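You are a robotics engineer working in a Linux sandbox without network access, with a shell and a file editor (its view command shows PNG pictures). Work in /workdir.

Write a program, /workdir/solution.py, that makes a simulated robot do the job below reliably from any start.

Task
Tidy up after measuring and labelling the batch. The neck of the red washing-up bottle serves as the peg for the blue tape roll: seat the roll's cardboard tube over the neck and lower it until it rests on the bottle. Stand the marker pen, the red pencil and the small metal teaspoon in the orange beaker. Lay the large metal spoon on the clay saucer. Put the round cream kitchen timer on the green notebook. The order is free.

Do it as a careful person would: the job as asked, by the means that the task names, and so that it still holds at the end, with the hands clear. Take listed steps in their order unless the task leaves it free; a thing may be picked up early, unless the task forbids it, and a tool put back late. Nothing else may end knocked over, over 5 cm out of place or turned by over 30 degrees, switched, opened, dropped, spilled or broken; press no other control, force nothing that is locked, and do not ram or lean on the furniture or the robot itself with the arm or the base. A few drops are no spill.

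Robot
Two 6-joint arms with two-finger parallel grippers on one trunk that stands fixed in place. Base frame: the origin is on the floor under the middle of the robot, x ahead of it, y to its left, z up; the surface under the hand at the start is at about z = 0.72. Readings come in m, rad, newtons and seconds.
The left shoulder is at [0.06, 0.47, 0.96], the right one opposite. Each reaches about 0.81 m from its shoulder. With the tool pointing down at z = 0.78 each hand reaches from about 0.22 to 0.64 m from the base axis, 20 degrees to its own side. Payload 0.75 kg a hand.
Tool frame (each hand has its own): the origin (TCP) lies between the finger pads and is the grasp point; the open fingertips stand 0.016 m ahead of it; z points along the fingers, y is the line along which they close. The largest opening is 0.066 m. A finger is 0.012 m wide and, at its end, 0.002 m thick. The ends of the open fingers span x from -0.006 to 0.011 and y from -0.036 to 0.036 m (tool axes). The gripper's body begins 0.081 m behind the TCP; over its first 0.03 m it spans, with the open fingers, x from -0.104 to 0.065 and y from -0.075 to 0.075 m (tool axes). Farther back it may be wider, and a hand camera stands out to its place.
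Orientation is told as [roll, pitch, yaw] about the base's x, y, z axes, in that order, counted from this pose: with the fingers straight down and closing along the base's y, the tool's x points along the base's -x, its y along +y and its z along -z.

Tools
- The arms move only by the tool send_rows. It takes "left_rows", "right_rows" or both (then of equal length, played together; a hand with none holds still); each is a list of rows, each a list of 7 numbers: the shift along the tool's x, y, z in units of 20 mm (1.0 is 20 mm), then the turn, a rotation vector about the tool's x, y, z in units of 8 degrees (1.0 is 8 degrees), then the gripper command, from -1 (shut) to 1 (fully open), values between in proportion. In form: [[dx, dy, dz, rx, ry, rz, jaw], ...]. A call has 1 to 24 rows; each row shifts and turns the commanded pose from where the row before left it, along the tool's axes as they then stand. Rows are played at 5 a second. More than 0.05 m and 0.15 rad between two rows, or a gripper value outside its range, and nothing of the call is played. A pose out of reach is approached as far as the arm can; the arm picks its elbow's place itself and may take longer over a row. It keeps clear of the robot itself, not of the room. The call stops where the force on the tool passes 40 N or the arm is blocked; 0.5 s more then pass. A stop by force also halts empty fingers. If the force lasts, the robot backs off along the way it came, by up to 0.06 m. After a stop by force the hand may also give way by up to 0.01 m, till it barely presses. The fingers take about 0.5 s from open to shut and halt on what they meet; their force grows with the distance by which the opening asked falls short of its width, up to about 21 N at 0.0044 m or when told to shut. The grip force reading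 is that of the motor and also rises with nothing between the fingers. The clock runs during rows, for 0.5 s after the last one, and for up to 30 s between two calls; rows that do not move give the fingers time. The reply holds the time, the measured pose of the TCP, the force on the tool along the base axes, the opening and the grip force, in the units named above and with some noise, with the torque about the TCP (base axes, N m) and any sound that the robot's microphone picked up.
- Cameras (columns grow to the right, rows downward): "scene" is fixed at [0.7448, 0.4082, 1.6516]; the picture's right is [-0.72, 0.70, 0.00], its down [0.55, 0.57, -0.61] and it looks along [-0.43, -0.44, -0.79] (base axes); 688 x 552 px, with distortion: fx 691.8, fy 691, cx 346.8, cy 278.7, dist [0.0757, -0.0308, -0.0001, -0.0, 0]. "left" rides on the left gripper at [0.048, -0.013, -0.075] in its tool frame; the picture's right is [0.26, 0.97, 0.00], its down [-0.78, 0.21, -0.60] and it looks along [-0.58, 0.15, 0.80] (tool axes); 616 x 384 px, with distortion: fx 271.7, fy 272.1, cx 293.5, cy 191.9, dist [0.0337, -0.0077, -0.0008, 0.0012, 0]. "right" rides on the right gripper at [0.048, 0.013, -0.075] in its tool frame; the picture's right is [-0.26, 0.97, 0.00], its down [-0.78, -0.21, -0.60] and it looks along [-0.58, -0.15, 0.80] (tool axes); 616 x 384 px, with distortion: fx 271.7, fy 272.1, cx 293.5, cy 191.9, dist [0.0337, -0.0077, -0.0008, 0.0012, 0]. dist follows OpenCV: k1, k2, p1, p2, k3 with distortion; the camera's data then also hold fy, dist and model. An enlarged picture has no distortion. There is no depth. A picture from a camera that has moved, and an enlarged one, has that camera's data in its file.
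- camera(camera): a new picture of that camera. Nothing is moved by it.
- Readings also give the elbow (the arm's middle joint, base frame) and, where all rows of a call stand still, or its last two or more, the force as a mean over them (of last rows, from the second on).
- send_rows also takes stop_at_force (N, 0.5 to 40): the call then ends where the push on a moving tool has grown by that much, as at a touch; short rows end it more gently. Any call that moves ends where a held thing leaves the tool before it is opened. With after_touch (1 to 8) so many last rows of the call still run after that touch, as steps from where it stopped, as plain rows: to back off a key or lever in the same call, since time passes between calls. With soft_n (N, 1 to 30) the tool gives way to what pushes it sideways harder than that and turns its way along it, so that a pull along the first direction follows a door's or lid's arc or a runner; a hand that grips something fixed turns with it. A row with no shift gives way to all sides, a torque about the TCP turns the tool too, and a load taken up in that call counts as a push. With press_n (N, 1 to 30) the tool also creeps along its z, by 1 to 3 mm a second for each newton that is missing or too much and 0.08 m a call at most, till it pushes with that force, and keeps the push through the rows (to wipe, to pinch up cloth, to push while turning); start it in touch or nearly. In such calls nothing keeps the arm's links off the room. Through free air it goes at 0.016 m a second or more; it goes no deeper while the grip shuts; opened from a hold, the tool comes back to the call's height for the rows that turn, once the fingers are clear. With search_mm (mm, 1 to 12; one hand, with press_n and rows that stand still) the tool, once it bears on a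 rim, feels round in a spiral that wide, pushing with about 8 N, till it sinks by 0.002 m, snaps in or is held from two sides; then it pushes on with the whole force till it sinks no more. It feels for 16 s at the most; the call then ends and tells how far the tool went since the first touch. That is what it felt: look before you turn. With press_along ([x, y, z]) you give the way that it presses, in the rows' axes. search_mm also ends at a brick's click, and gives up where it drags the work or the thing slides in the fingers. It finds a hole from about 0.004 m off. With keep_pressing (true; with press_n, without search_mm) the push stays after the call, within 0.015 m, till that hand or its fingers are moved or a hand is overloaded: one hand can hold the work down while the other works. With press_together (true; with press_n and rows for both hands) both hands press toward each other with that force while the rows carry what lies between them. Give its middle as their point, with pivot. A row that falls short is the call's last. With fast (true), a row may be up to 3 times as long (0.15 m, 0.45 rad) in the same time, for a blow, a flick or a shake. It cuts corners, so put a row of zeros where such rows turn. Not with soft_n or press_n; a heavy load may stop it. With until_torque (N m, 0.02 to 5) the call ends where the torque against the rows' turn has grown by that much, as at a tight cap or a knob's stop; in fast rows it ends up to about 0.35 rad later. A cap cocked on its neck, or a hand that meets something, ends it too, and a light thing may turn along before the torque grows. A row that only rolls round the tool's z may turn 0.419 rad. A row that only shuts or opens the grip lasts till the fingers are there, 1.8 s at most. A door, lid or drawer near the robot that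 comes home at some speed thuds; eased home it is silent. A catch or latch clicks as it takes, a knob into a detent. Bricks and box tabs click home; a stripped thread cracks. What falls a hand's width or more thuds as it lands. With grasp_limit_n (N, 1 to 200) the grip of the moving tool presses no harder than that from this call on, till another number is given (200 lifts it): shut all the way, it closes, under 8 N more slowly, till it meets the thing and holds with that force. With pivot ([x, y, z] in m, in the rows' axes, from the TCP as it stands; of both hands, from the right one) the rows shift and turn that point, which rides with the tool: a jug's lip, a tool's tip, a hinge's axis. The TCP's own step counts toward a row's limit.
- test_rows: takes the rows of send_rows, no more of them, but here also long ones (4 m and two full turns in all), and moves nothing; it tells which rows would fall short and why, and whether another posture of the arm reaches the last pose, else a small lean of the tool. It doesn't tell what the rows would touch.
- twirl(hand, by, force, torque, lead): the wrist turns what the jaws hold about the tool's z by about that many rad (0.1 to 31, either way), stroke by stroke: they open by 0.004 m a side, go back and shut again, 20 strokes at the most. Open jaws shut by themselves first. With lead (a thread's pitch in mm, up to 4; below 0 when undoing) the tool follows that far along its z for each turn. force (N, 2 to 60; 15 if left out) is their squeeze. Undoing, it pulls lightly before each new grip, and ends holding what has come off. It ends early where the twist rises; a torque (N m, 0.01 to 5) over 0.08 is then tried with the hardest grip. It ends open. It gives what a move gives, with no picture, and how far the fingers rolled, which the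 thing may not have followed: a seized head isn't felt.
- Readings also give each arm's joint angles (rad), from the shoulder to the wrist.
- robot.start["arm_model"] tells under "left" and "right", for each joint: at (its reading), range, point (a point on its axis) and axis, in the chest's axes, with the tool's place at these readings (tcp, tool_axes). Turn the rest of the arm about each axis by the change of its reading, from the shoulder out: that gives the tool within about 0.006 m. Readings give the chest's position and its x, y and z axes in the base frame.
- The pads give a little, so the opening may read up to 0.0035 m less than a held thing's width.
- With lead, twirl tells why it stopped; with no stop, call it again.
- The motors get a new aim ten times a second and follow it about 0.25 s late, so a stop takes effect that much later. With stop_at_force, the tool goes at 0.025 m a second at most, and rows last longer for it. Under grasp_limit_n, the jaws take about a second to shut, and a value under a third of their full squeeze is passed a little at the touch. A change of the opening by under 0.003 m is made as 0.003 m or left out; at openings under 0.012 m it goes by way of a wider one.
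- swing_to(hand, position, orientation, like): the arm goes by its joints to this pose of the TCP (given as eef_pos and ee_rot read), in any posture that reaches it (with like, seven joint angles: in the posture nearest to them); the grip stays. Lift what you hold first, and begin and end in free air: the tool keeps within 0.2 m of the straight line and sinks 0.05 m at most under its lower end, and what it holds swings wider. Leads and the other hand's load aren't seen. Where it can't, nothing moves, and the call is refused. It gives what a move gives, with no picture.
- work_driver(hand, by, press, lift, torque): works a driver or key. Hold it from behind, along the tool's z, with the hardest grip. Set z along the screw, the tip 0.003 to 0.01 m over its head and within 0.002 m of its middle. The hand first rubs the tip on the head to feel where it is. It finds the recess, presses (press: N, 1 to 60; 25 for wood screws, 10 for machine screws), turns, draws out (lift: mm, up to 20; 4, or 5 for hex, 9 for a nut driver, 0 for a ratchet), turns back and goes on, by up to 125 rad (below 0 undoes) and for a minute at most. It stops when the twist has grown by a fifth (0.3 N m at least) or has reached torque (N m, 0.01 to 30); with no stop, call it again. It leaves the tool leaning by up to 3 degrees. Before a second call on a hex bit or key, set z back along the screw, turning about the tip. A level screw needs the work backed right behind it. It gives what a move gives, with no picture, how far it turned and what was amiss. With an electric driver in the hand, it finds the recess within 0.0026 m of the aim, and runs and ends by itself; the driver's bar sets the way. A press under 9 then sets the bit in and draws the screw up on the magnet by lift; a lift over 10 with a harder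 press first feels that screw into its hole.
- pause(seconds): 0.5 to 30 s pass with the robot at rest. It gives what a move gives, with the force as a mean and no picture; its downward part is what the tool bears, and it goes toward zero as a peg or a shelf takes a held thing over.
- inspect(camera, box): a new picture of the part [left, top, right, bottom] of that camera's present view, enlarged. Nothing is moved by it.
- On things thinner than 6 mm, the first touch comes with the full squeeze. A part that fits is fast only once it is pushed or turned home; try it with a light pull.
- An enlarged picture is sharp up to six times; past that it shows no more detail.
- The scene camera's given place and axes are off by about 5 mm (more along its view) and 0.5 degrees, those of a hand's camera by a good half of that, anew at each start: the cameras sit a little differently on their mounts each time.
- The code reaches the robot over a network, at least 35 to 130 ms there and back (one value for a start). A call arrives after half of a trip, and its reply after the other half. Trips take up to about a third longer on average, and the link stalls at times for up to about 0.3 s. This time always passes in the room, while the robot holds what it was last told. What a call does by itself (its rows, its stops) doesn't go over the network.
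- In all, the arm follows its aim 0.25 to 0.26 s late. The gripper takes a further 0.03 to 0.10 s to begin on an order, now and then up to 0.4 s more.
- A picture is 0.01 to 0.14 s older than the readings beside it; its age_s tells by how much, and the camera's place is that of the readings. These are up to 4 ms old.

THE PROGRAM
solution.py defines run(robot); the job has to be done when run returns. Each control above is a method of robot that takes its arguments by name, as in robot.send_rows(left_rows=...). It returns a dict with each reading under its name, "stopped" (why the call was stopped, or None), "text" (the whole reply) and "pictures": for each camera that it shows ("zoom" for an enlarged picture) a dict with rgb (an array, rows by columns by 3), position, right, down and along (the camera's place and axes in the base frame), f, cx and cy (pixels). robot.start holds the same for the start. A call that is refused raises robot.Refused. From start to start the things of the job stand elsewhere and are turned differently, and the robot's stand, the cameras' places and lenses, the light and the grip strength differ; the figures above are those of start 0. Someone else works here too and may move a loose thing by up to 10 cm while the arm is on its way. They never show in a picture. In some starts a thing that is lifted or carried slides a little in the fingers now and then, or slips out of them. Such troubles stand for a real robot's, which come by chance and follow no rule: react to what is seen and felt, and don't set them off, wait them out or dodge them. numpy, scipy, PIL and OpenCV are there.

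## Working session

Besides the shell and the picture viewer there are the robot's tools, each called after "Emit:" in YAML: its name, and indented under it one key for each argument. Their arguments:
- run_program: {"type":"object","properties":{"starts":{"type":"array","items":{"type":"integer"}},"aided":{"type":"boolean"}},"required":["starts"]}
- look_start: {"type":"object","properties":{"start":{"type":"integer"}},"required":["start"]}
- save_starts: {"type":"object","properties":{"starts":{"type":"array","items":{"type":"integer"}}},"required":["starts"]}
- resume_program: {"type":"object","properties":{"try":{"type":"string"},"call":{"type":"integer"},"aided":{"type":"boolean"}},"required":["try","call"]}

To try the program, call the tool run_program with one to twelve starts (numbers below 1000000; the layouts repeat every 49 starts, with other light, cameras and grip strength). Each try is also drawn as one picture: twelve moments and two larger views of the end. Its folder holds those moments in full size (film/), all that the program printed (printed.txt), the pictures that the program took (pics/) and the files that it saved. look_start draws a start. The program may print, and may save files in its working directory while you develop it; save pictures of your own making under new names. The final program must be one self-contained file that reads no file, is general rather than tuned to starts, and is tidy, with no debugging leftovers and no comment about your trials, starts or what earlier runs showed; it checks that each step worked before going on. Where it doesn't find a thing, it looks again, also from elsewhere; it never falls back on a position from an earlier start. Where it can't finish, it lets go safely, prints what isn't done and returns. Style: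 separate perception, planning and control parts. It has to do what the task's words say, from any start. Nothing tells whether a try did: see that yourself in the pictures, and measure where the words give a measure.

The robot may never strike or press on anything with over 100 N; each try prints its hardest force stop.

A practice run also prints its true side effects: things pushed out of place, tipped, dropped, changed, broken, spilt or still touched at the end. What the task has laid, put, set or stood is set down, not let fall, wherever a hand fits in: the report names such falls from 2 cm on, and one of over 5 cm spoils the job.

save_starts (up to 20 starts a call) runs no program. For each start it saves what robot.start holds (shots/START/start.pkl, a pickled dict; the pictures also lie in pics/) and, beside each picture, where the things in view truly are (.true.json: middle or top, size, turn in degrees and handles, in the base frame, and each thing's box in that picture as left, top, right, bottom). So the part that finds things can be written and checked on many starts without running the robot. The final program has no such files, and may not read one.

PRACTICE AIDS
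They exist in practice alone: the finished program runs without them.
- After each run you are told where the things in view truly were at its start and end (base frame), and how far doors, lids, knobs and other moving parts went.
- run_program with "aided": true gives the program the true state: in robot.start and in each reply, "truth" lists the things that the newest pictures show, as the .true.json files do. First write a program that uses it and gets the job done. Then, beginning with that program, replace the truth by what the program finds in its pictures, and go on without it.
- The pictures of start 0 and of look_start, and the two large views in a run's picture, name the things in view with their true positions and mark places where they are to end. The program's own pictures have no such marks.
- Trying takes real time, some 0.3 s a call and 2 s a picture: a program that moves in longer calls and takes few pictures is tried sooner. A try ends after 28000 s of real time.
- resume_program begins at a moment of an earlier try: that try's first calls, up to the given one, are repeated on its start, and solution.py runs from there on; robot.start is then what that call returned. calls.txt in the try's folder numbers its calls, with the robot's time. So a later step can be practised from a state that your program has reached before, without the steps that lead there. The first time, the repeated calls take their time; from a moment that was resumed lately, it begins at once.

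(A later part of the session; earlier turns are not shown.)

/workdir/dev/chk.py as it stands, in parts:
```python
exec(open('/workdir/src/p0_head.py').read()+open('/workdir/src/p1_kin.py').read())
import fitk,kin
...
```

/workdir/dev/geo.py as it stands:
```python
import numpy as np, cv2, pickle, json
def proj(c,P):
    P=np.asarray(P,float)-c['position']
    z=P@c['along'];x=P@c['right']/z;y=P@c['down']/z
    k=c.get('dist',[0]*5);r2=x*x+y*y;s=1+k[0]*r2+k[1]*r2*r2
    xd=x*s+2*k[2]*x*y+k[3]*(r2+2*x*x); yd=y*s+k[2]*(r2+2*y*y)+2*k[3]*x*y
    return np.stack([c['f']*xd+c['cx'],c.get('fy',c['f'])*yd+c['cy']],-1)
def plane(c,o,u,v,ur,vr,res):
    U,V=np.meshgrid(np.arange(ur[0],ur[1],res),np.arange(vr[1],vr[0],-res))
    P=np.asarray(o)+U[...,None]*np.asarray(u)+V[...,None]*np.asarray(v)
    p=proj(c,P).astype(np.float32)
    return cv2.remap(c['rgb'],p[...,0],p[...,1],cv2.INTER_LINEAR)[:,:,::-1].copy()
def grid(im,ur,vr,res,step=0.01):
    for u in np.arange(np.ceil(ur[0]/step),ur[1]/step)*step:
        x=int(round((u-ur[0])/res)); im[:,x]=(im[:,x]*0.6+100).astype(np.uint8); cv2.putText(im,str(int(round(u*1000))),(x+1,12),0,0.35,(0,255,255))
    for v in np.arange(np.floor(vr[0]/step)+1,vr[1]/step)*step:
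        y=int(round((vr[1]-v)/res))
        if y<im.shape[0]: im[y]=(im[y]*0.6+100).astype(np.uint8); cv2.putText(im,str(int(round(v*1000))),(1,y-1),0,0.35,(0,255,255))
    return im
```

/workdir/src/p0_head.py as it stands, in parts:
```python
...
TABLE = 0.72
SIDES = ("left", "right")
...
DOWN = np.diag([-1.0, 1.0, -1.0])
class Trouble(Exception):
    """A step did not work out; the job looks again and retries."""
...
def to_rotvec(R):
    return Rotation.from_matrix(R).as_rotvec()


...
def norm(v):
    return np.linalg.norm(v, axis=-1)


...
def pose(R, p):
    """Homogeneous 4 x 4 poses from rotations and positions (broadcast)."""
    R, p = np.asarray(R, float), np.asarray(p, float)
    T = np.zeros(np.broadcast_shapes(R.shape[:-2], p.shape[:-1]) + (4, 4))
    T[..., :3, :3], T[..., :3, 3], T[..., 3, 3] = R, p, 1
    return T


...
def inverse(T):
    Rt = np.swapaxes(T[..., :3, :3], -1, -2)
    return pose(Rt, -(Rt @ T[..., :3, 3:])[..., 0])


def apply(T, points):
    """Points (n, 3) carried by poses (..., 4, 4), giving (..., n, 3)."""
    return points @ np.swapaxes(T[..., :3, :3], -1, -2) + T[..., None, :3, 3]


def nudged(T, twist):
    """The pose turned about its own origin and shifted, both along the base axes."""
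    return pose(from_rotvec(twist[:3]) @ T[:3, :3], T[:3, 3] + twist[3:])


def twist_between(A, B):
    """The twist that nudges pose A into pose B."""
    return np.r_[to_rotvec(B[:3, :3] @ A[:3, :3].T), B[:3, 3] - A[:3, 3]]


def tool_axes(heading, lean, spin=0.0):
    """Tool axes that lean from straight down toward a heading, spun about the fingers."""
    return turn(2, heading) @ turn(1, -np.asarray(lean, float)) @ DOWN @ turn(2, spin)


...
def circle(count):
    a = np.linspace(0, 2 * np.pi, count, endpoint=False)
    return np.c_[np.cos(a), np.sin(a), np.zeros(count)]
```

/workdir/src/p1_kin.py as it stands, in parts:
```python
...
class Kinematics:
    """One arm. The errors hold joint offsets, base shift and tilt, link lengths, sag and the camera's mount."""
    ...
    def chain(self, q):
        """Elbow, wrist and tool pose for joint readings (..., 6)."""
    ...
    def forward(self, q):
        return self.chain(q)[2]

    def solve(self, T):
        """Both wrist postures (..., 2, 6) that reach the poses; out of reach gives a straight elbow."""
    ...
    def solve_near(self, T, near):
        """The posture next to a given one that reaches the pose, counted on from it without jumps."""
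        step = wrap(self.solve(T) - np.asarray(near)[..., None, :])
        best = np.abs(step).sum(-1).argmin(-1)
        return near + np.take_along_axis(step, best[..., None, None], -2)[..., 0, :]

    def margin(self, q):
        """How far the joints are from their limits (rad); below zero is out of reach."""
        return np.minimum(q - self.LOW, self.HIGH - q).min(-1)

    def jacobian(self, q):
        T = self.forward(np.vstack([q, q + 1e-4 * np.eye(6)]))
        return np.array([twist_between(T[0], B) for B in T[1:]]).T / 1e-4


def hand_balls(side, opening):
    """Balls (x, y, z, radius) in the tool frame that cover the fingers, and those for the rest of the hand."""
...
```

```bash
cd /workdir; cat > src/p2_view.py <<'E'


# ======================================================================================
# Perception: cameras
# ======================================================================================

def told_pose(picture):
    """A camera's pose as its picture reports it."""
    axes = np.array([picture["right"], picture["down"], picture["along"]], float).T
    return pose(Rotation.from_matrix(axes).as_matrix(), picture["position"])


def meet_plane(T, rays, z):
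    """Where rays, given in the frame of a camera with pose T, meet a level plane."""
    d = rays @ T[:3, :3].T
    return T[:3, 3] + d * ((z - T[2, 3]) / np.minimum(d[..., 2], -1e-3))[..., None]


class View:
    """A picture with its lens, the best known pose of its camera and the pixels that no arm hides."""

    def __init__(self, picture, T):
        self.rgb, self.T = picture["rgb"], T
        self.focal = np.array([picture["f"], picture.get("fy", picture["f"])])
        self.centre = np.array([picture["cx"], picture["cy"]])
        self.lens = np.array(picture.get("dist", np.zeros(5)), float)
        self.size = np.array(self.rgb.shape[1::-1])
        self.free = np.ones(self.rgb.shape[:2], np.uint8)

    @property
    def eye(self):
        return self.T[:3, 3]

    def project(self, points):
        """Pixels of points in the base frame; what is behind or far beside the camera lands outside."""
        p = (points - self.eye) @ self.T[:3, :3]
        ahead = p[..., 2] > 0.3 * norm(p)
        x, y = (p[..., k] / np.where(ahead, p[..., 2], 1) for k in (0, 1))
        k1, k2, p1, p2 = self.lens[:4]
        r2 = x * x + y * y
        gain = 1 + k1 * np.minimum(r2, 3) + k2 * np.minimum(r2, 3) ** 2
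        bent = np.stack([x * gain + 2 * p1 * x * y + p2 * (r2 + 2 * x * x),
                         y * gain + 2 * p2 * x * y + p1 * (r2 + 2 * y * y)], -1)
        return np.where(ahead[..., None], bent * self.focal + self.centre, -1e3)

    def hide(self, balls):
        """Mask what these balls (x, y, z, radius) cover."""
        depth = (balls[:, :3] - self.eye) @ self.T[:3, 2]
        for ball, pixel, d in zip(balls, self.project(balls[:, :3]), depth):
            if d > 0.01 and pixel[0] > -999:
                radius = self.focal[0] * ball[3] * norm(ball[:3] - self.eye) / d ** 2
                cv2.circle(self.free, tuple(int(c) for c in pixel), int(radius + 3), 0, -1)

    def sample(self, image, points):
        """An image of this view read at points (..., 3), and whether each point can be seen."""
        shape = points.shape[:-1]
        pixels = self.project(points).astype(np.float32).reshape(-1, 2)
        padded = np.pad(pixels, ((0, -len(pixels) % 1024), (0, 0))).reshape(-1, 1024, 2)
        values = cv2.remap(image, padded, None, cv2.INTER_LINEAR, borderMode=cv2.BORDER_REPLICATE)
        seen = cv2.remap(self.free, padded, None, cv2.INTER_NEAREST).ravel()[:len(pixels)] > 0
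        values = values.reshape((-1,) + image.shape[2:])[:len(pixels)]
        return values.reshape(shape + image.shape[2:]), seen.reshape(shape)


class Grid:
    """A level raster over a part of the table."""

    def __init__(self, low, high, step):
        self.low, self.step = np.asarray(low, float), step
        self.xy = np.stack(np.meshgrid(*(np.arange(a, b, step) for a, b in zip(low, high)), indexing="ij"), -1)
        self.shape = self.xy.shape[:2]

    def points(self, z):
        return np.dstack([self.xy, np.full(self.shape, z)])

    def place(self, index):
        return self.low + np.asarray(index) * self.step

    def mosaic(self, views, z):
        """Pictures of one camera, flattened onto the plane at this height, and where they show it."""
        total, weight = np.zeros(self.shape + (3,), np.float32), np.zeros(self.shape, np.float32)
        for view in views:
            colour, seen = view.sample(view.rgb, self.points(z))
            share = cv2.distanceTransform(seen.astype(np.uint8), cv2.DIST_L2, 3).clip(0, 30) ** 2
            total += colour * share[..., None]
            weight += share
        return total / np.maximum(weight, 1e-6)[..., None], weight > 0


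def blur(image, seen, sigma):
    """Gaussian mean over the pixels that are seen."""
    mask = seen.astype(np.float32)
    share = np.maximum(cv2.GaussianBlur(mask, (0, 0), sigma), 1e-3)
    if image.ndim == 3:
        mask, share = mask[..., None], share[..., None]
    return cv2.GaussianBlur(image.astype(np.float32) * mask, (0, 0), sigma) / share


# ======================================================================================
# Perception: where the hands truly are
# ======================================================================================

class GrainMap:
    """The table's wood grain as the scene camera sees it. Hand pictures are matched against it."""

    HALF = 16

    def __init__(self, tiles):
        self.camera = tiles[0].T.copy()
        self.grid = Grid((0.14, -0.7), (0.84, 0.5), 0.001)
        colour, seen = self.grid.mosaic(tiles, TABLE)
        self.seen = seen & (self.grid.xy[..., 0] > 0.19) & self.woody(colour)
        self.grain = self.texture(colour, self.seen)
        self.rays = apply(inverse(self.camera), self.grid.points(TABLE))

    @staticmethod
    def woody(colour):
        colour = colour.astype(np.float32)
        wood = (colour.max(2) > 45) & (colour[..., 0] >= colour[..., 1] - 8) & (colour[..., 0] > colour[..., 2] + 3)
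        return cv2.erode(wood.astype(np.uint8), np.ones((3, 3), np.uint8)) > 0

    @staticmethod
    def texture(colour, seen):
        level = np.log(colour[..., 1].astype(np.float32) + colour[..., 2] + 20)
        detail = blur(level, seen, 1.0) - blur(level, seen, 3.5)
        return (detail / np.sqrt(blur(detail ** 2, seen, 6) + 1e-5) * seen).astype(np.float32)

    def match(self, view, scene, reach):
        """Rays of the hand's camera and of the scene camera to patches of grain that both show."""
        points = meet_plane(scene, self.rays, TABLE)
        colour, seen = view.sample(view.rgb, points)
        height = view.eye[2] - TABLE
        seen &= self.woody(colour) & (norm(points[..., :2] - view.eye[:2]) < max(2.0 * height, 0.25))
        grain, half, span = self.texture(colour, seen), self.HALF, self.HALF + reach
        usable = cv2.blur((seen & self.seen).astype(np.float32), (2 * half, 2 * half)) > 0.72
        spots = np.argwhere(usable[span:-span:8, span:-span:8]) * 8 + span
        own, other = [], []
        for i, j in spots[::len(spots) // 500 + 1]:
            fit = cv2.matchTemplate(self.grain[i - span:i + span + 1, j - span:j + span + 1],
                                    grain[i - half:i + half + 1, j - half:j + half + 1], cv2.TM_CCOEFF_NORMED)
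            a, b = np.unravel_index(fit.argmax(), fit.shape)
            if fit[a, b] > 0.45 and 0 < min(a, b) and max(a, b) < 2 * reach:
                peak = (i + a - reach + summit(fit[a - 1:a + 2, b]), j + b - reach + summit(fit[a, b - 1:b + 2]))
                own.append(points[i, j])
                other.append([*self.grid.place(peak), TABLE])
        return (apply(inverse(view.T), np.reshape(own, (-1, 3))), apply(inverse(self.camera), np.reshape(other, (-1, 3))))

    def register(self, view, scene, doubt):
        """Matched rays that agree on one pose of the hand's camera, or None. Doubt is the pose's error in m."""
        start, twist = view.T, np.zeros(6)
        spread = np.r_[[doubt * 2.5] * 3, [doubt * 0.6] * 3]
        chance = np.random.default_rng(0)
        for reach in [r for r in (40, 24) if doubt > r / 2500] + [12, 5, 4]:
            own, other = self.match(view, scene, reach)
            if len(own) < 12:
                view.T = start
                return None
            goal = meet_plane(scene, other, TABLE)

            def misses(x):
                return (meet_plane(nudged(start, x), own, TABLE) - goal)[:, :2] / 0.0005

            if reach > 10:
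                miss = misses(twist)
                slope = np.stack([misses(twist + d) - miss for d in np.diag(spread) * 0.01], -1) * 100
                picks = chance.integers(len(own), size=(300, 3))
                A = slope[picks].reshape(-1, 6, 6)
                At = np.swapaxes(A, 1, 2)
                steps = -np.linalg.solve(At @ A + np.eye(6), At @ miss[picks].reshape(-1, 6, 1))[..., 0]
                agree = (norm(miss + np.einsum("nij,kj->kni", slope, steps)) < 5).sum(1)
                twist = twist + steps[agree.argmax()] * spread
            twist = least_squares(lambda x: np.r_[misses(x).ravel(), x / spread], twist,
                                  x_scale=spread, loss="cauchy", f_scale=2).x
            view.T = nudged(start, twist)
        good = np.flatnonzero(norm(misses(twist)) < 2)
        if len(good) < max(25, 0.35 * len(own)):
            view.T = start
            return None
        good = good[np.linspace(0, len(good) - 1, min(len(good), 60)).astype(int)]
        return own[good], other[good]


def summit(three):
    """Offset of the top of the parabola through three samples."""
    bend = three[0] + three[2] - 2 * three[1]
    return (three[0] - three[2]) / (2 * bend) if bend < -1e-9 else 0.0


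class Calibration:
    """Fits the errors of both arms and of the scene camera to all matched hand pictures at once."""

    SCENE_SPREAD = np.r_[[0.008] * 3, [0.006] * 3]
    ARM_SPREAD = np.r_[[0.035] * 6, [0.006] * 3, [0.005] * 2, [0.002] * 2, [0.005] * 4, [0.004] * 3, [0.002] * 3]
    LOOSE = np.r_[[0.0015] * 3, [0.0004] * 3]
    MATCH_NOISE = 0.0008

    def __init__(self, scene, shoulders, mounts):
        self.told_scene, self.shoulders, self.mounts = scene, shoulders, mounts
        self.spread = np.r_[self.SCENE_SPREAD, self.ARM_SPREAD, self.ARM_SPREAD]
        self.errors = np.zeros(len(self.spread))
        self.covariance = np.diag(self.spread ** 2)
        self.sightings = []

    def columns(self, side):
        return 6 + SIDES.index(side) * Kinematics.ERROR_COUNT + np.arange(Kinematics.ERROR_COUNT)

    @property
    def scene(self):
        return nudged(self.told_scene, self.errors[:6])

    def model(self, side):
        return Kinematics(self.shoulders[side], self.errors[self.columns(side)])

    def camera(self, side, q, change=0.0):
        model = Kinematics(self.shoulders[side], self.errors[self.columns(side)] + change)
        return model.forward(q) @ nudged(self.mounts[side], model.mount)

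    def camera_slope(self, side, q):
        """How the pose of a hand's camera moves (n, 6) with each error of its arm, for postures (n, 6)."""
        T = self.camera(side, q)
        moved = [self.camera(side, q, d) for d in 1e-5 * np.eye(Kinematics.ERROR_COUNT)]
        return np.stack([twist_between(T, M) for M in moved], -1) / 1e-5

    def doubt(self, side, q):
        """How far off (m) the table may appear to a hand's camera."""
        slope = np.zeros((6, len(self.errors)))
        slope[:, self.columns(side)] = self.camera_slope(side, q)
        variance = np.diag(slope @ self.covariance @ slope.T)
        return float(np.sqrt(0.3 ** 2 * variance[:3].sum() + variance[3:].sum()))

    def add(self, side, q, own, other):
        self.sightings.append((side, q, own, other))
        for _ in range(3 if len(self.sightings) < 8 else 2):
            self.improve()

    def improve(self):
        """One Gauss-Newton step. Each picture may be slightly off on its own, and stray ones count less."""
        normal, gradient = np.diag(self.spread ** -2.0), self.errors / self.spread ** 2
        for side in SIDES:
            mine = [s for s in self.sightings if s[0] == side]
            if not mine:
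                continue
            q = np.array([s[1] for s in mine])
            for n, (T, slope, (_, _, own, other)) in enumerate(zip(self.camera(side, q), self.camera_slope(side, q), mine)):
                here, by_hand = self.footprint(T, own)
                there, by_scene = self.footprint(self.scene, other)
                J = np.zeros((len(here), len(self.errors)))
                J[:, :6], J[:, self.columns(side)] = -by_scene, by_hand @ slope
                loose = by_hand * self.LOOSE
                weight = np.linalg.inv(self.MATCH_NOISE ** 2 * np.eye(len(here)) + loose @ loose.T)
                if n < len(mine) - 1:
                    weight /= max(1.0, norm(loose.T @ weight @ (here - there)) / 4) ** 2
                normal += J.T @ weight @ J
                gradient += J.T @ weight @ (here - there)
        self.covariance = np.linalg.inv(normal)
        self.errors = self.errors - self.covariance @ gradient

    @staticmethod
    def footprint(T, rays):
        """Where rays meet the table (flat x, y pairs), and how that moves with the camera's pose."""
        at = [meet_plane(nudged(T, d), rays, TABLE)[:, :2].ravel() for d in np.vstack([np.zeros(6), 1e-6 * np.eye(6)])]
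        return at[0], (np.array(at[1:]) - at[0]).T / 1e-6
E
python - <<'E'
import re
p='/workdir/src/p0_head.py';s=open(p).read()
s=s.replace('''    return np.r_[to_rotvec(B[:3, :3] @ A[:3, :3].T), B[:3, 3] - A[:3, 3]]''','''    spin = to_rotvec(B[..., :3, :3] @ np.swapaxes(A[..., :3, :3], -1, -2))
    return np.concatenate([spin, B[..., :3, 3] - A[..., :3, 3]], -1)''')
open(p,'w').write(s)
E
cat > dev/lib.py <<'E'
import glob
def load(pattern='p[0-9]*.py'):
    g={'__name__':'lib'}
    import sys,types
    m=types.ModuleType('sol');sys.modules['sol']=m
    for f in sorted(glob.glob('/workdir/src/'+pattern)):
        exec(compile(open(f).read(),f,'exec'),m.__dict__)
    return m
S=load()
globals().update({k:v for k,v in S.__dict__.items() if not k.startswith('__')})
np.set_printoptions(precision=3,suppress=True,linewidth=220)
E
cat > dev/t1.py <<'E'
from lib import *
import pickle,time
d=pickle.load(open('../runs/004_start5/log.pkl','rb'));st=d['start']
SG={'left':np.array([-1,1,1,-1,1,-1]),'right':np.ones(6)}
sh={'left':np.array([0.06,0.47,0.96]),'right':np.array([0.06,-0.47,0.96])}
def rp(r,s): return pose(Rotation.from_euler('xyz',r[s+'_ee_rot']).as_matrix()@DOWN,r[s+'_eef_pos'])
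mounts={s:inverse(rp(st,s))@told_pose(st['pictures'][s]) for s in SIDES}
cal=Calibration(told_pose(st['pictures']['scene']),sh,mounts)
t=time.time();gm=GrainMap([View(p,cal.scene) for p in d['tiles']]);print(time.time()-t)
for e in d['log'][::2]:
    s=e['side'];N=Kinematics(sh[s]);q0=np.delete(e['r'][s+'_joint angles'],2)*SG[s]
    q=N.solve_near(told_pose(e['pic'])@inverse(mounts[s]),q0)
    v=View(e['pic'],cal.camera(s,q));T0=v.T;t=time.time();db=cal.doubt(s,q)
    r=gm.register(v,cal.scene,max(db,0.004));t1=time.time()
    if r is None: print(s,'fail');continue
    tw=twist_between(T0,v.T);cal.add(s,q,*r)
    print(s,(q-q0)*1000,'doubt %.1f'%(db*1000),len(r[0]),np.degrees(tw[:3]),tw[3:]*1000,'%.1f %.1f'%(t1-t,time.time()-t1))
print(cal.errors[:6]*1000,np.sqrt(np.diag(cal.covariance))[:6]*1000)
for s in SIDES: print(cal.errors[cal.columns(s)].round(4)*1000,'\n',np.sqrt(np.diag(cal.covariance))[cal.columns(s)].round(4)*1000)
E
cd dev; python t1.py
```

```text
1.5368287563323975
left [ 0.183  3.808 -4.109 -2.46   2.19   3.871] doubt 39.2 60 [ 0.923  1.637 -2.464] [-8.004  3.445  6.211] 1.3 0.0
left [ 0.288  2.842 -4.851 -2.815  3.09   0.122] doubt 12.2 60 [-0.058 -0.289  0.139] [-1.209 -0.089 -1.273] 1.1 0.1
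left [-2.089  2.295 -4.675  3.535  3.074 -4.625] doubt 10.0 60 [ 0.369  0.323 -0.284] [-3.722 -4.289 -1.772] 1.1 0.1
left [-0.266  4.888 -6.382  1.879  1.811 -2.359] doubt 7.9 60 [ 0.051 -0.035 -0.023] [-0.441 -0.69  -0.188] 0.9 0.1
left [ 1.061 -0.918 -0.136 -0.927 -1.272  1.923] doubt 7.1 60 [-0.027  0.147 -0.033] [ 2.205 -1.117 -0.12 ] 0.9 0.0
left [ 0.725  0.912 -0.37  -2.884 -0.509 -0.048] doubt 6.8 60 [ 0.028  0.121 -0.065] [ 1.371 -0.363  0.539] 0.9 0.0
left [-0.731  0.032 -0.626  2.96  -2.166 -4.532] doubt 7.0 60 [-0.038  0.178 -0.22 ] [ 0.443 -1.019  0.325] 0.9 0.0
left [-0.265  1.257 -1.652  1.583  3.42  -3.104] doubt 6.8 60 [-0.321  0.056  0.079] [ 0.914 -0.    -0.485] 1.0 0.0
left [ 0.056  2.088 -3.082  2.668 -0.453 -1.455] doubt 6.7 60 [ 0.11  -0.088  0.17 ] [-0.291 -0.161  0.05 ] 0.9 0.0
left [ 0.964  1.787 -3.293 -0.178  5.623  0.538] doubt 6.7 60 [-0.038 -0.219 -0.127] [-0.135 -0.957 -0.712] 0.8 0.0
left [-0.465 -1.577  3.257 -1.73   0.734 -2.593] doubt 6.8 60 [ 0.051 -0.281 -0.06 ] [ 1.44  -0.855  0.12 ] 0.9 0.1
left [-0.312 -0.739 -1.485  2.618 -0.624 -1.532] doubt 6.8 60 [-0.054  0.063 -0.04 ] [-0.095 -0.308  0.404] 1.0 0.0
left [-0.284  3.451 -4.312  1.281  6.251 -2.237] doubt 6.8 60 [-0.267 -0.11  -0.127] [-1.532  0.653  0.425] 0.9 0.0
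left [ 1.913  0.367 -1.036 -2.94  -1.129  1.602] doubt 6.7 60 [-0.026  0.088 -0.   ] [ 0.072 -0.511  0.382] 0.9 0.0
right [-1.52   0.075  1.694  2.37  -2.903 -0.882] doubt 35.4 60 [ 1.629 -0.989 -1.225] [-11.306   1.207  -2.42 ] 1.3 0.0
right [ 1.054 -0.603  0.547 -2.323  0.317  5.596] doubt 8.6 60 [0.028 0.356 0.211] [-0.692 -3.287  0.034] 0.9 0.0
right [-1.941  2.148 -1.233  1.637 -0.043 -5.231] doubt 6.8 60 [ 0.078 -0.136 -0.188] [-1.115  0.883  1.23 ] 0.8 0.0
right [-0.167  1.881 -2.622 -0.412 -2.264  1.817] doubt 8.1 60 [-0.224 -0.253 -0.293] [ 0.927 -3.857 -0.465] 0.9 0.1
right [-1.072 -0.252  0.456  1.454  1.28  -5.001] doubt 5.7 60 [ 0.17  -0.202 -0.284] [ 0.19   0.507 -0.566] 0.9 0.0
right [ 0.085  1.285 -2.541 -2.907  0.105  4.098] doubt 5.6 60 [0.068 0.229 0.041] [ 0.274 -0.061 -0.402] 0.9 0.1
right [-1.008  2.43  -3.213  3.213  2.576 -1.047] doubt 5.6 60 [-0.128 -0.157 -0.008] [ 0.564 -1.311  0.43 ] 0.9 0.0
right [ 0.357 -1.495  0.452 -1.698  0.038  2.897] doubt 5.5 60 [ 0.167 -0.208  0.067] [ 0.331  0.428 -0.337] 0.9 0.0
right [-1.14   2.429 -5.212  2.285  3.91  -2.38 ] doubt 5.3 60 [-0.11  -0.095 -0.033] [-0.036  0.566 -0.245] 0.9 0.0
right [-1.061 -0.76  -1.65   3.451 -1.534 -1.357] doubt 5.6 60 [-0.008  0.077 -0.014] [-0.055 -0.059 -0.426] 0.8 0.1
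right [ 0.017 -2.299  1.701  3.879 -0.845 -1.536] doubt 5.6 60 [-0.045  0.074  0.09 ] [0.895 0.445 0.21 ] 0.8 0.0
right [-1.215 -0.101  0.388 -0.646 -1.696  1.364] doubt 5.3 60 [-0.05  -0.063  0.018] [-0.712  0.134  0.059] 0.9 0.0
right [ 0.139  0.083 -1.209 -0.569  0.249  2.528] doubt 5.3 60 [ 0.021 -0.103  0.054] [-0.317 -0.231  0.291] 0.8 0.1
[ 0.991 -6.751  3.021  0.232  4.404  3.22 ] [0.413 0.433 4.527 3.916 4.632 2.458]
[-2.4  1.2  7.6  8.  38.1 15.6  6.1 -2.8  2.1 -3.  -0.1 -2.1 -1.  -1.5  2.5  2.   4.4 -0.6 -0.8  0.3  1.9 -0.8 -4.5] 
 [4.8 8.3 5.1 1.2 1.7 4.4 4.1 4.  1.9 2.7 2.2 1.2 1.1 2.1 3.4 2.9 3.6 0.7 0.8 4.  0.3 0.3 0.9]
[ -3.6  -1.2   5.   23.8 -34.3  -2.6  -6.3  -1.6  -0.6  -1.1  -0.4  -1.7  -0.9  -0.9   2.1  -3.5   2.    1.9  -0.1   0.   -2.1  -0.9  -0.8] 
 [4.7 5.8 4.3 1.4 1.5 4.3 4.3 4.  1.5 1.9 2.1 1.1 1.1 1.5 3.  2.8 3.5 0.8 0.8 4.  0.3 0.3 0.8]
```

```bash
cd /workdir/dev; cat > t2.py <<'E'
from lib import *
import pickle,time
d=pickle.load(open('../runs/004_start5/log.pkl','rb'));st=d['start']
SG={'left':np.array([-1,1,1,-1,1,-1]),'right':np.ones(6)}
sh={'left':np.array([0.06,0.47,0.96]),'right':np.array([0.06,-0.47,0.96])}
def rp(r,s): return pose(Rotation.from_euler('xyz',r[s+'_ee_rot']).as_matrix()@DOWN,r[s+'_eef_pos'])
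mounts={s:inverse(rp(st,s))@told_pose(st['pictures'][s]) for s in SIDES}
cal=Calibration(told_pose(st['pictures']['scene']),sh,mounts)
gm=GrainMap([View(p,cal.scene) for p in d['tiles']]);D=[]
for e in d['log']:
    s=e['side'];N=Kinematics(sh[s]);q0=np.delete(e['r'][s+'_joint angles'],2)*SG[s]
    q=N.solve_near(told_pose(e['pic'])@inverse(mounts[s]),q0);q1=N.solve_near(rp(e['r'],s),q0)
    v=View(e['pic'],cal.camera(s,q));db=cal.doubt(s,q)
    r=gm.register(v,cal.scene,max(db,0.004))
    if r is None: print(s,'fail');continue
    cal.add(s,q,*r);D.append((s,[q0,q1,q],r))
print('pose-joints',np.std([x[1][1]-x[1][0] for x in D],0)*1000,'cam-pose',np.std([x[1][2]-x[1][1] for x in D],0)*1000)
for k in range(3):
    cal=Calibration(told_pose(st['pictures']['scene']),sh,mounts)
    cal.sightings=[(s,q[k],*r) for s,q,r in D]
    for _ in range(6): cal.improve()
    R=[]
    for s,q,own,other in cal.sightings:
        T=cal.camera(s,q);h,J=cal.footprint(T,own);t,_=cal.footprint(cal.scene,other)
        x=np.linalg.lstsq(J,t-h,rcond=None)[0];tcp=cal.model(s).forward(q)[:3,3]
        R.append(np.r_[np.degrees(x[:3]),(x[3:]+np.cross(x[:3],tcp-T[:3,3]))*1000,np.std(t-h-J@x)*1000])
    print(k,np.sqrt(np.mean(np.square(R),0)),[cal.errors[cal.columns(s)][17:].round(4)*1000 for s in SIDES])
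E
python t2.py
```

```text
pose-joints [0.691 0.907 0.942 1.277 1.322 1.611] cam-pose [1.014 2.417 4.008 2.263 2.415 2.981]
0 [0.078 0.078 0.07  0.396 0.313 0.401 0.286] [array([-0.6, -3.5,  0.2,  1.7, -0.6, -4.5]), array([ 2. , -1.3,  0.1, -2.2, -1.1,  0.2])]
1 [0.077 0.08  0.072 0.328 0.262 0.256 0.286] [array([-0.3, -2.1,  0.3,  1.8, -0.6, -4.9]), array([ 1.9, -0.7,  0.1, -2.3, -1.1,  0.2])]
2 [0.094 0.103 0.112 0.468 0.472 0.371 0.286] [array([-0.4, -0.9,  0.3,  1.6, -0.6, -4.9]), array([ 1.3, -0.3,  0. , -2.3, -1.1, -0.8])]
```

```bash
cd /workdir; cat > src/p4_space.py <<'E'


# ======================================================================================
# Planning: free space and routes
# ======================================================================================

def prism(at, low, high, radius, hole=0.0, half=(0.0, 0.0), yaw=0.0):
    """An upright solid: a rectangle grown by a radius, hollow out to the radius of its hole."""
    return [at[0], at[1], yaw, half[0], half[1], radius, hole or -1.0, low, high]


def distance_to(prisms, points):
    """Signed distance from points (..., 3) to the nearest prism."""
    nearest = np.full(points.shape[:-1], 1.0, np.float32)
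    x, y, z = (np.ascontiguousarray(points[..., k], np.float32) for k in range(3))
    for px, py, yaw, half_x, half_y, radius, hole, low, high in np.float32(prisms):
        dx, dy = x - px, y - py
        if half_x or half_y:
            c, s = np.cos(yaw), np.sin(yaw)
            dx, dy = np.maximum(np.abs(c * dx + s * dy) - half_x, 0), np.maximum(np.abs(c * dy - s * dx) - half_y, 0)
        out = np.sqrt(dx * dx + dy * dy)
        side, up = np.maximum(out - radius, hole - out), np.maximum(low - z, z - high)
        outside = np.sqrt(np.maximum(side, 0) ** 2 + np.maximum(up, 0) ** 2)
        np.minimum(nearest, outside + np.minimum(np.maximum(side, up), 0), out=nearest)
    return nearest


ROBOT_STAND = [prism((-0.05, 0), 0.785, 0.835, 0.002, half=(0.22, 0.63)), prism((-0.2, 0), 0.8, 1.7, 0.04)]
NO_BALLS = np.zeros((0, 4))


def carried(T, balls):
    """Balls (n, 4) carried by poses (..., 4, 4)."""
    centres = apply(T, balls[:, :3])
    return np.concatenate([centres, np.broadcast_to(balls[:, 3:], centres.shape[:-1] + (1,))], -1)


def link_balls(model, q):
    """Balls along the forearm and the upper arm."""
    elbow, wrist, _ = model.chain(q)
    share = np.array([0.15, 0.32, 0.5, 0.68, 0.85, 1.0])[:, None]
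    fore = wrist[..., None, :] + share * (elbow - wrist)[..., None, :]
    upper = model.shoulder + share[1:] * (elbow - model.shoulder)[..., None, :]
    centres = np.concatenate([fore, upper], -2)
    return np.concatenate([centres, np.full(centres.shape[:-1] + (1,), 0.042)], -1)


@dataclass
class Space:
    """What one arm, with its jaws at some opening and perhaps a load, has to keep clear of."""

    side: str
    model: Kinematics
    prisms: list
    opening: float = FULL_OPENING
    load: np.ndarray = field(default_factory=lambda: NO_BALLS)

    def hand_clearance(self, T, tips_at_table=False):
        """Clearance of the hand and its load. At a grasp, the fingertips and the load may be at the table."""
        fingers, body = hand_balls(self.side, self.opening)
        balls = carried(T, np.vstack([fingers, self.load, body]))
        own_base = [prism(self.model.shoulder, 0.8, 1.03, 0.075)]
        gaps = distance_to(self.prisms + ROBOT_STAND + own_base, balls[..., :3]) - balls[..., 3]
        above = balls[..., 2] - balls[..., 3] - TABLE
        if tips_at_table:
            above[..., :len(fingers) + len(self.load)] += 0.02
        return np.minimum(gaps, above).min(-1)

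    def clearance(self, q, tips_at_table=False):
        links = link_balls(self.model, q)
        gaps = (distance_to(self.prisms + ROBOT_STAND, links[..., :3]) - links[..., 3]).min(-1)
        return np.minimum(gaps, self.hand_clearance(self.model.forward(q), tips_at_table))

    def route(self, start, goal, margin=0.03):
        """Corners of a short way through joint space that keeps the margin, or at its ends what they have."""
        ends = np.array([start, goal])
        room, spots = self.clearance(ends) - 0.002, self.model.forward(ends)[:, :3, 3]

        def clear(a, b):
            q = a + np.linspace(0, 1, int(effort(b - a) / 0.025) + 3)[:, None] * (b - a)
            away = norm(self.model.forward(q)[:, None, :3, 3] - spots)
            return (self.clearance(q) >= np.minimum(margin, (room + 0.15 * away).min(1))).all()

        if clear(start, goal):
            return [goal]
        chance = np.random.default_rng(0)
        share = np.r_[np.zeros(60), np.ones(60), chance.uniform(0, 1, 280)][:, None]
        vias = start + share * (goal - start) + chance.uniform(0.1, 1, (400, 1)) * (
            chance.normal(size=(400, 6)) * [0.2, 0.25, 0.3, 0.15, 0.3, 0.15] - [0, 0.4, 0, 0, 0, 0])
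        vias = vias[(self.model.margin(vias) > 0) & (self.clearance(vias) > margin)]
        vias = vias[np.argsort(effort(vias - start) + effort(vias - goal))][:120]
        outward, homeward = [], []
        for via in vias:
            leaves, arrives = clear(start, via), clear(via, goal)
            if leaves and arrives:
                return [via, goal]
            outward += [via] * int(leaves)
            homeward += [via] * int(arrives)
        pairs = sorted(product(outward, homeward), key=lambda p: effort(np.diff([start, *p, goal], axis=0)).sum())
        for first, second in pairs[:400]:
            if clear(first, second):
                return [first, second, goal]
        raise Trouble(f"no free way for the {self.side} arm")


def effort(step):
    """Roughly how far (m) a change of the joints moves the farthest part of the hand."""
    return norm(step * np.array([0.6, 0.6, 0.45, 0.2, 0.22, 0.11]))


def line(model, q, T, step=0.01):
    """Postures that take the tool straight from posture q to pose T."""
    start = model.forward(q)
    twist = twist_between(start, T)
    count = int(max(norm(twist[3:]) / step, norm(twist[:3]) / (4 * step))) + 1
    path = [q]
    for share in np.arange(1, count + 1) / count:
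        path.append(model.solve_near(nudged(start, twist * share), path[-1]))
    return np.array(path[1:])
E
cat > src/p6_ctrl.py <<'E'


# ======================================================================================
# Control
# ======================================================================================

class Arm:
    """Moves one arm by its joints, making up for the play that friction leaves in them."""

    SIGNS = {"left": np.array([-1, 1, 1, -1, 1, -1]), "right": np.ones(6)}
    PLAY = np.array([0.002, 0.010, 0.008, 0.004, 0.005, 0.005])

    def __init__(self, rig, side):
        self.rig, self.side = rig, side
        self.shoulder = np.array([0.06, 0.47 if side == "left" else -0.47, 0.96])
        self.nominal = self.model = Kinematics(self.shoulder)
        self.aim, self.jaw = self.q, 1.0
        self.lag = np.array([self.PLAY, -self.PLAY])
        self.load = None

    def reading(self, name):
        return self.rig.reply[f"{self.side}_{name}"]

    @property
    def read_pose(self):
        return pose(Rotation.from_euler("xyz", self.reading("ee_rot")).as_matrix() @ DOWN, self.reading("eef_pos"))

    @property
    def q(self):
        """Joint readings, sharpened by the finer reading of the tool's pose."""
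        q = np.delete(self.reading("joint angles"), 2) * self.SIGNS[self.side]
        weight = np.r_[[1.0] * 3, [4.0] * 3]
        J = self.nominal.jacobian(q) * weight[:, None]
        miss = twist_between(self.nominal.forward(q), self.read_pose) * weight
        return q + np.linalg.solve(J.T @ J + 0.1 * np.eye(6), J.T @ miss)

    @property
    def pose(self):
        return self.model.forward(self.q)

    @property
    def opening(self):
        return self.reading("gripper_width")

    def rows(self, aims):
        T = self.nominal.forward(np.vstack([self.aim, aims]))
        step = inverse(T[:-1]) @ T[1:]
        return np.c_[step[:, :3, 3] / 0.02, to_rotvec(step[:, :3, :3]) / np.radians(8), np.full(len(step), self.jaw)]

    def play(self, aims, **options):
        """Send joint aims, one for each row."""
        for first in range(0, len(aims), 24):
            part = aims[first:first + 24]
            self.rig.call("send_rows", **{f"{self.side}_rows": self.rows(part).tolist()}, **options)
            self.aim = part[-1]
            if self.rig.reply["stopped"]:
                self.aim = self.q
                raise Trouble(f"the {self.side} arm stopped: {self.rig.reply['stopped']}")

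    def follow(self, path, speed=0.2):
        """Go through postures at a speed (m/s), starting and ending softly."""
        begin = self.q
        corners = np.vstack([begin, path])
        along = np.r_[0, np.cumsum(effort(np.diff(corners, axis=0)) + 1e-9)]
        count = int(1.25 * along[-1] / (0.2 * speed)) + 1
        pace = np.minimum(np.minimum(np.arange(count) + 0.5, count - 0.5 - np.arange(count)), 2.5)
        marks = np.cumsum(pace) / pace.sum() * along[-1]
        aims, reached, way = [self.aim], begin.copy(), np.zeros(6)
        for q in np.array([np.interp(marks, along, joint) for joint in corners.T]).T:
            moves = np.abs(q - reached) > 0.0008
            way[moves], reached[moves] = np.sign(q - reached)[moves], q[moves]
            aim = np.where(moves, q - np.where(way > 0, self.lag[1], self.lag[0]), aims[-1])
            step = aim - aims[-1]
            twist = twist_between(*self.nominal.forward(np.array([aims[-1], aim])))
            parts = int(max(norm(twist[:3]) / 0.135, norm(twist[3:]) / 0.045, np.abs(step).max() / 0.2)) + 1
            aims += [aims[-1] + step * k / parts for k in range(1, parts + 1)]
        self.play(np.array(aims[1:]))
        lag = self.q - self.aim
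        self.lag[0], self.lag[1] = np.where(way < 0, lag, self.lag[0]), np.where(way > 0, lag, self.lag[1])
        self.rig.trace.append(dict(side=self.side, begin=begin, way=way, goal=corners[-1], aim=self.aim, q=self.q, speed=speed, reply=self.rig.reply))

    def set_jaws(self, opening, **options):
        self.jaw = 2 * np.clip(opening / FULL_OPENING, 0, 1) - 1
        self.play(np.array([self.aim] * 2), **options)

    def balls(self):
        """Balls that cover the whole arm as it stands."""
        hand = carried(self.pose, np.vstack(hand_balls(self.side, self.opening)))
        return np.vstack([hand, link_balls(self.model, self.q)])


class Rig:
    """The robot: its arms, its cameras and what is known of their errors."""

    def __init__(self, robot):
        self.robot, self.reply = robot, robot.start
        self.trace = []
        self.arms = {side: Arm(self, side) for side in SIDES}
        pictures = robot.start["pictures"]
        mounts = {side: inverse(arm.read_pose) @ told_pose(pictures[side]) for side, arm in self.arms.items()}
        shoulders = {side: arm.shoulder for side, arm in self.arms.items()}
        self.calibration = Calibration(told_pose(pictures["scene"]), shoulders, mounts)
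        self.overview = View(pictures["scene"], self.calibration.scene)
        self.grain = None

    def call(self, name, **arguments):
        self.reply = getattr(self.robot, name)(**arguments)

    def masked(self, view):
        for arm in self.arms.values():
            view.hide(arm.balls())
        return view

    def zoom(self, box):
        picture = self.robot.inspect(camera="scene", box=[int(b) for b in box])["pictures"]["zoom"]
        self.trace.append(dict(camera="scene", picture=picture, reply=self.reply))
        return self.masked(View(picture, self.calibration.scene))

    def scene_view(self, points):
        """An enlarged scene picture round these points, or None where the camera does not cover them."""
        pixels, size = self.overview.project(points), self.overview.size
        low, high = np.clip(pixels.min(0), 0, size), np.clip(pixels.max(0), 0, size)
        if (high - low).min() < 4:
            return None
        half = size / 2 * np.clip(((high - low) / size).max(), 1 / 6, 1)
        middle = np.clip((low + high) / 2, half, size - half)
        return self.zoom(np.r_[middle - half, middle + half])

    def scene_tiles(self):
        """Enlarged scene pictures that together cover the part of the table within reach."""
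        area = Grid((0.17, -0.62), (0.78, 0.45), 0.02)
        pixels = self.overview.project(np.vstack([area.points(TABLE), area.points(TABLE + 0.12)])).reshape(-1, 2)
        pixels = pixels[((pixels >= 0) & (pixels < self.overview.size)).all(1)]
        low, high, size = pixels.min(0), pixels.max(0), self.overview.size / 3.2
        starts = [np.linspace(a, b - s, int(np.ceil((b - a - s) / (0.92 * s))) + 1) for a, b, s in zip(low, high, size)]
        corners = [np.array(c) for c in product(*starts) if ((pixels > c) & (pixels < c + size)).all(1).sum() > 40]
        return [self.zoom(np.r_[corner, corner + size]) for corner in corners]

    def hand_view(self, arm):
        """A picture from a hand. Where it shows enough of the table, it also improves the calibration."""
        picture = self.robot.camera(camera=arm.side)["pictures"][arm.side]
        self.trace.append(dict(camera=arm.side, picture=picture, reply=self.reply))
        view = self.masked(View(picture, self.calibration.camera(arm.side, arm.q)))
        rays = self.grain.register(view, self.calibration.scene, self.calibration.doubt(arm.side, arm.q))
        if rays:
            self.calibration.add(arm.side, arm.q, *rays)
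            for each in self.arms.values():
                each.model = self.calibration.model(each.side)
        view.T, view.matched = self.calibration.camera(arm.side, arm.q), bool(rays)
        return view
E
python - <<'E'
p='/workdir/src/p2_view.py';s=open(p).read()
old=s[s.index('    def doubt(self, side, q):'):s.index('    def add(self, side')]
new='''    def doubt(self, side, q):
        """How far (m) a hand's camera may be from where it is thought to be, for one posture or many."""
        slope = np.zeros(q.shape[:-1] + (6, len(self.errors)))
        slope[..., self.columns(side)] = self.camera_slope(side, q)
        reach = self.camera(side, q)[..., :3, 3] - self.scene[:3, 3]
        slope[..., 2, 2] = slope[..., 3, 3] = slope[..., 4, 4] = -1
        slope[..., 3, 2], slope[..., 4, 2] = reach[..., 1], -reach[..., 0]
        variance = np.einsum("...ij,jk,...ik->...i", slope, self.covariance, slope)
        return np.sqrt(variance @ np.r_[[0.25 ** 2] * 3, [1.0] * 3])

'''
s=s.replace(old,new).replace("start, twist = view.T, np.zeros(6)\n","start, twist, doubt = view.T, np.zeros(6), max(doubt, 0.004)\n")
open(p,'w').write(s)
E
cat > dev/collect.py <<'E'
import pickle,time
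def truth_prisms(truth):
    P=[]
    for t in truth:
        if 'size' not in t or 'foot_top_z' not in t: continue
        z=t['foot_top_z'];r=min(t['size'][:2])/2
        if z[1]<0.72 : continue
        P.append(prism(t['centre'],z[0],z[1]+(0.03 if 'timer' in t['name'] else 0),r,half=np.array(t['size'][:2])/2-r,yaw=np.radians(t['yaw'])))
    return P
PARK=np.array([0,-0.9,2.2,0,1.6,0])
def run(robot):
    rig=Rig(robot);truth=robot.start['truth'];T={t['name']:t for t in truth}
    P=truth_prisms(truth)+[prism((0.73,-0.3),0.72,1.13,0.16),prism((0.9,0),0.72,0.95,0.01,half=(0.15,1.0))]*1
    if 'big vinegar bottle' in T: P.pop(-2)
    def go(arm,q):
        other=[prism(b,b[2]-b[3],b[2]+b[3],b[3]) for a in rig.arms.values() if a is not arm for b in a.balls()[42::2]]
        arm.follow(Space(arm.side,arm.model,P+other).route(arm.q,q,0.04))
    try:
        for arm in rig.arms.values(): go(arm,PARK)
        tiles=rig.scene_tiles();rig.grain=GrainMap(tiles);print('tiles',len(tiles))
        rig.trace.append(dict(camera='full',picture=robot.camera(camera='scene')['pictures']['scene'],reply=rig.reply))
        rng=np.random.default_rng(int(T['spoon']['yaw'])+1000)
        for arm in rig.arms.values():
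            sp=Space(arm.side,arm.model,P);sg=1 if arm.side=='left' else -1
            n=3000
            p=np.c_[rng.uniform(0.25,0.62,n),sg*rng.uniform(-0.15,0.45,n),rng.uniform(0.8,0.98,n)]
            hd=np.arctan2(p[:,1]-arm.shoulder[1],p[:,0]-0.06)
            Q=arm.model.solve(pose(tool_axes(hd+rng.normal(0,0.9,n),rng.uniform(0,1.4,n),rng.uniform(-np.pi,np.pi,n)),p)).reshape(-1,6)
            Q=Q[(arm.model.margin(Q)>0.05)];Q=Q[sp.clearance(Q)>0.055]
            C=rig.calibration.camera(arm.side,Q);look=C[:,:3,2]-0.25*C[:,:3,1]
            hit=C[:,:3,3]+look*((TABLE-C[:,2,3])/np.minimum(look[:,2],-1e-3))[:,None]
            ok=(look[:,2]<-0.55)&(hit[:,0]>0.3)&(hit[:,0]<0.6)&(hit[:,1]>-0.45)&(hit[:,1]<0.25)&(np.abs(Q[:,3])<2.2)
            Q=Q[ok];out=[]
            for k in range(12):
                d=rig.calibration.doubt(arm.side,Q)
                i=np.argmax(np.log(d)-0.5*effort(Q-arm.q));q=Q[i];Q=Q[effort(Q-q)>0.1]
                try: go(arm,q)
                except Trouble as e: print(e);continue
                v=rig.hand_view(arm);out.append('%.1f%s'%(d[i]*1000,'' if v.matched else 'x'))
            print(arm.side,len(Q),*out);out=[]
            for name in ('spoon','plant saucer','masking tape','washing-up liquid','marker pen','orange beaker','pencil','teaspoon','kitchen timer','notebook'):
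                t=T[name];c=np.array([*t['centre'][:2],t['foot_top_z'][1]+(0.03 if 'timer' in name else 0)]);n=200
                hd=np.arctan2(c[1]-arm.shoulder[1],c[0]-0.06)
                R=tool_axes(hd+rng.normal(0,0.6,n),rng.uniform(0,0.9,n),rng.choice([0,0,np.pi],n)+rng.normal(0,0.3,n))
                Q=arm.model.solve(pose(R,c-R[:,:,2]*0.07)).reshape(-1,6);Q=Q[(arm.model.margin(Q)>0.05)&(np.abs(Q[:,3])<2.2)]
                if len(Q): Q=Q[Space(arm.side,arm.model,P).clearance(Q)>0.028]
                if len(Q)<8: continue
                try:
                    go(arm,Q[0]);arm.follow([Q[0]],0.05);arm.follow([Q[0]],0.05)
                    v=rig.hand_view(arm);rig.trace[-1]['about']=name;out.append(name[:6]+('' if v.matched else 'X'))
                    if name in('spoon','kitchen timer','teaspoon'):
                        Tt=arm.model.forward(Q[0]);Tt[2,3]-=0.012;arm.follow(line(arm.model,arm.q,Tt),0.05)
                        Tt[2,3]-=0.004;arm.follow(line(arm.model,arm.q,Tt),0.02);Tt[2,3]+=0.03;arm.follow(line(arm.model,arm.q,Tt),0.05)
                except Trouble as e: print(e);continue
            print(*out)
            go(arm,PARK)
    finally:
        for e in rig.trace:
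            e['reply']={k:v for k,v in e['reply'].items() if k not in('pictures','text')}
            if 'picture' in e: e['picture']=dict(e['picture'],rgb=cv2.imencode('.jpg',e['picture']['rgb'],[cv2.IMWRITE_JPEG_QUALITY,98,cv2.IMWRITE_JPEG_SAMPLING_FACTOR,cv2.IMWRITE_JPEG_SAMPLING_FACTOR_444])[1])
        pickle.dump(dict(start=robot.start,trace=rig.trace,errors=rig.calibration.errors,sightings=rig.calibration.sightings),open('log.pkl','wb'))
E
cat > build.sh <<'E'
#!/bin/bash
cd /workdir; cat src/p[0-9]*.py "$@" > solution.py; python -m py_compile solution.py && wc -l solution.py
E
chmod +x build.sh; ./build.sh dev/collect.py; df -h . | tail -1
```

```text
798 solution.py
/dev/vda        252G  1.7G   80G   3% /
```

Emit:
run_program:
  starts: [0]
  aided: true

```text
start 0: the program ran to its end; ended at 316 s after 160 calls; force stops 1, the hardest at 40 N; side effects: none; picture: runs/006_start0/film.png
truly, at the start (base frame, m): kitchen timer middle [0.396, -0.296, 0.737], turned 14.0 degrees; notebook middle [0.363, -0.448, 0.726], turned -98.0 degrees; spoon middle [0.273, 0.081, 0.729], turned 95.0 degrees; plant saucer middle [0.42, 0.24, 0.734], turned -90.0 degrees; marker pen middle [0.369, -0.088, 0.729], turned -144.0 degrees; orange beaker middle [0.55, -0.12, 0.778], turned -90.0 degrees; pencil middle [0.479, -0.114, 0.724], turned -87.0 degrees; teaspoon middle [0.379, -0.212, 0.727], turned 165.0 degrees; masking tape middle [0.393, 0.06, 0.732], turned -103.0 degrees; washing-up liquid middle [0.597, -0.007, 0.832], turned -125.0 degrees; dial middle [0.396, -0.296, 0.768], turned to 0.0 degrees (shut 0.0, open 355.0)
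truly, at the end (base frame, m): kitchen timer middle [0.396, -0.296, 0.737], turned 14.0 degrees; notebook middle [0.363, -0.448, 0.726], turned -98.0 degrees; spoon middle [0.273, 0.081, 0.729], turned 95.0 degrees; plant saucer middle [0.42, 0.24, 0.734], turned -90.0 degrees; marker pen middle [0.276, -0.068, 0.729], turned -151.0 degrees; orange beaker middle [0.55, -0.12, 0.778], turned -90.0 degrees; pencil middle [0.479, -0.114, 0.724], turned -87.0 degrees; teaspoon middle [0.379, -0.212, 0.727], turned 165.0 degrees; masking tape middle [0.393, 0.06, 0.732], turned -103.0 degrees; washing-up liquid middle [0.597, -0.007, 0.832], turned -125.0 degrees; dial middle [0.396, -0.296, 0.768], turned to 0.0 degrees (shut 0.0, open 355.0)
truly, parts that move: dial turns from 0 (shut) to 355 (open) degrees: 0 at the start, 0 to 0 on the way, 0 at the end
tiles 11
left 611 37.6 20.8 7.9 4.6 4.0 3.5 3.4 3.2 3.1 3.2x 3.2x 3.2x
spoonX plant X maskinX washinX markerX pencilX teaspoX
right 532 32.4 20.4 6.5 3.7 3.3x 3.5x 4.0x 4.0x 3.9x 4.0x 4.1x 3.9x
the right arm stopped: stopped in row 2 (right hand): the force on the tool passed its limit at 40 N (the readings are from after the stop); the commanded pose is now the measured one
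spoonX maskinX markerX orangeX pencilX teaspoX kitcheX noteboX
```

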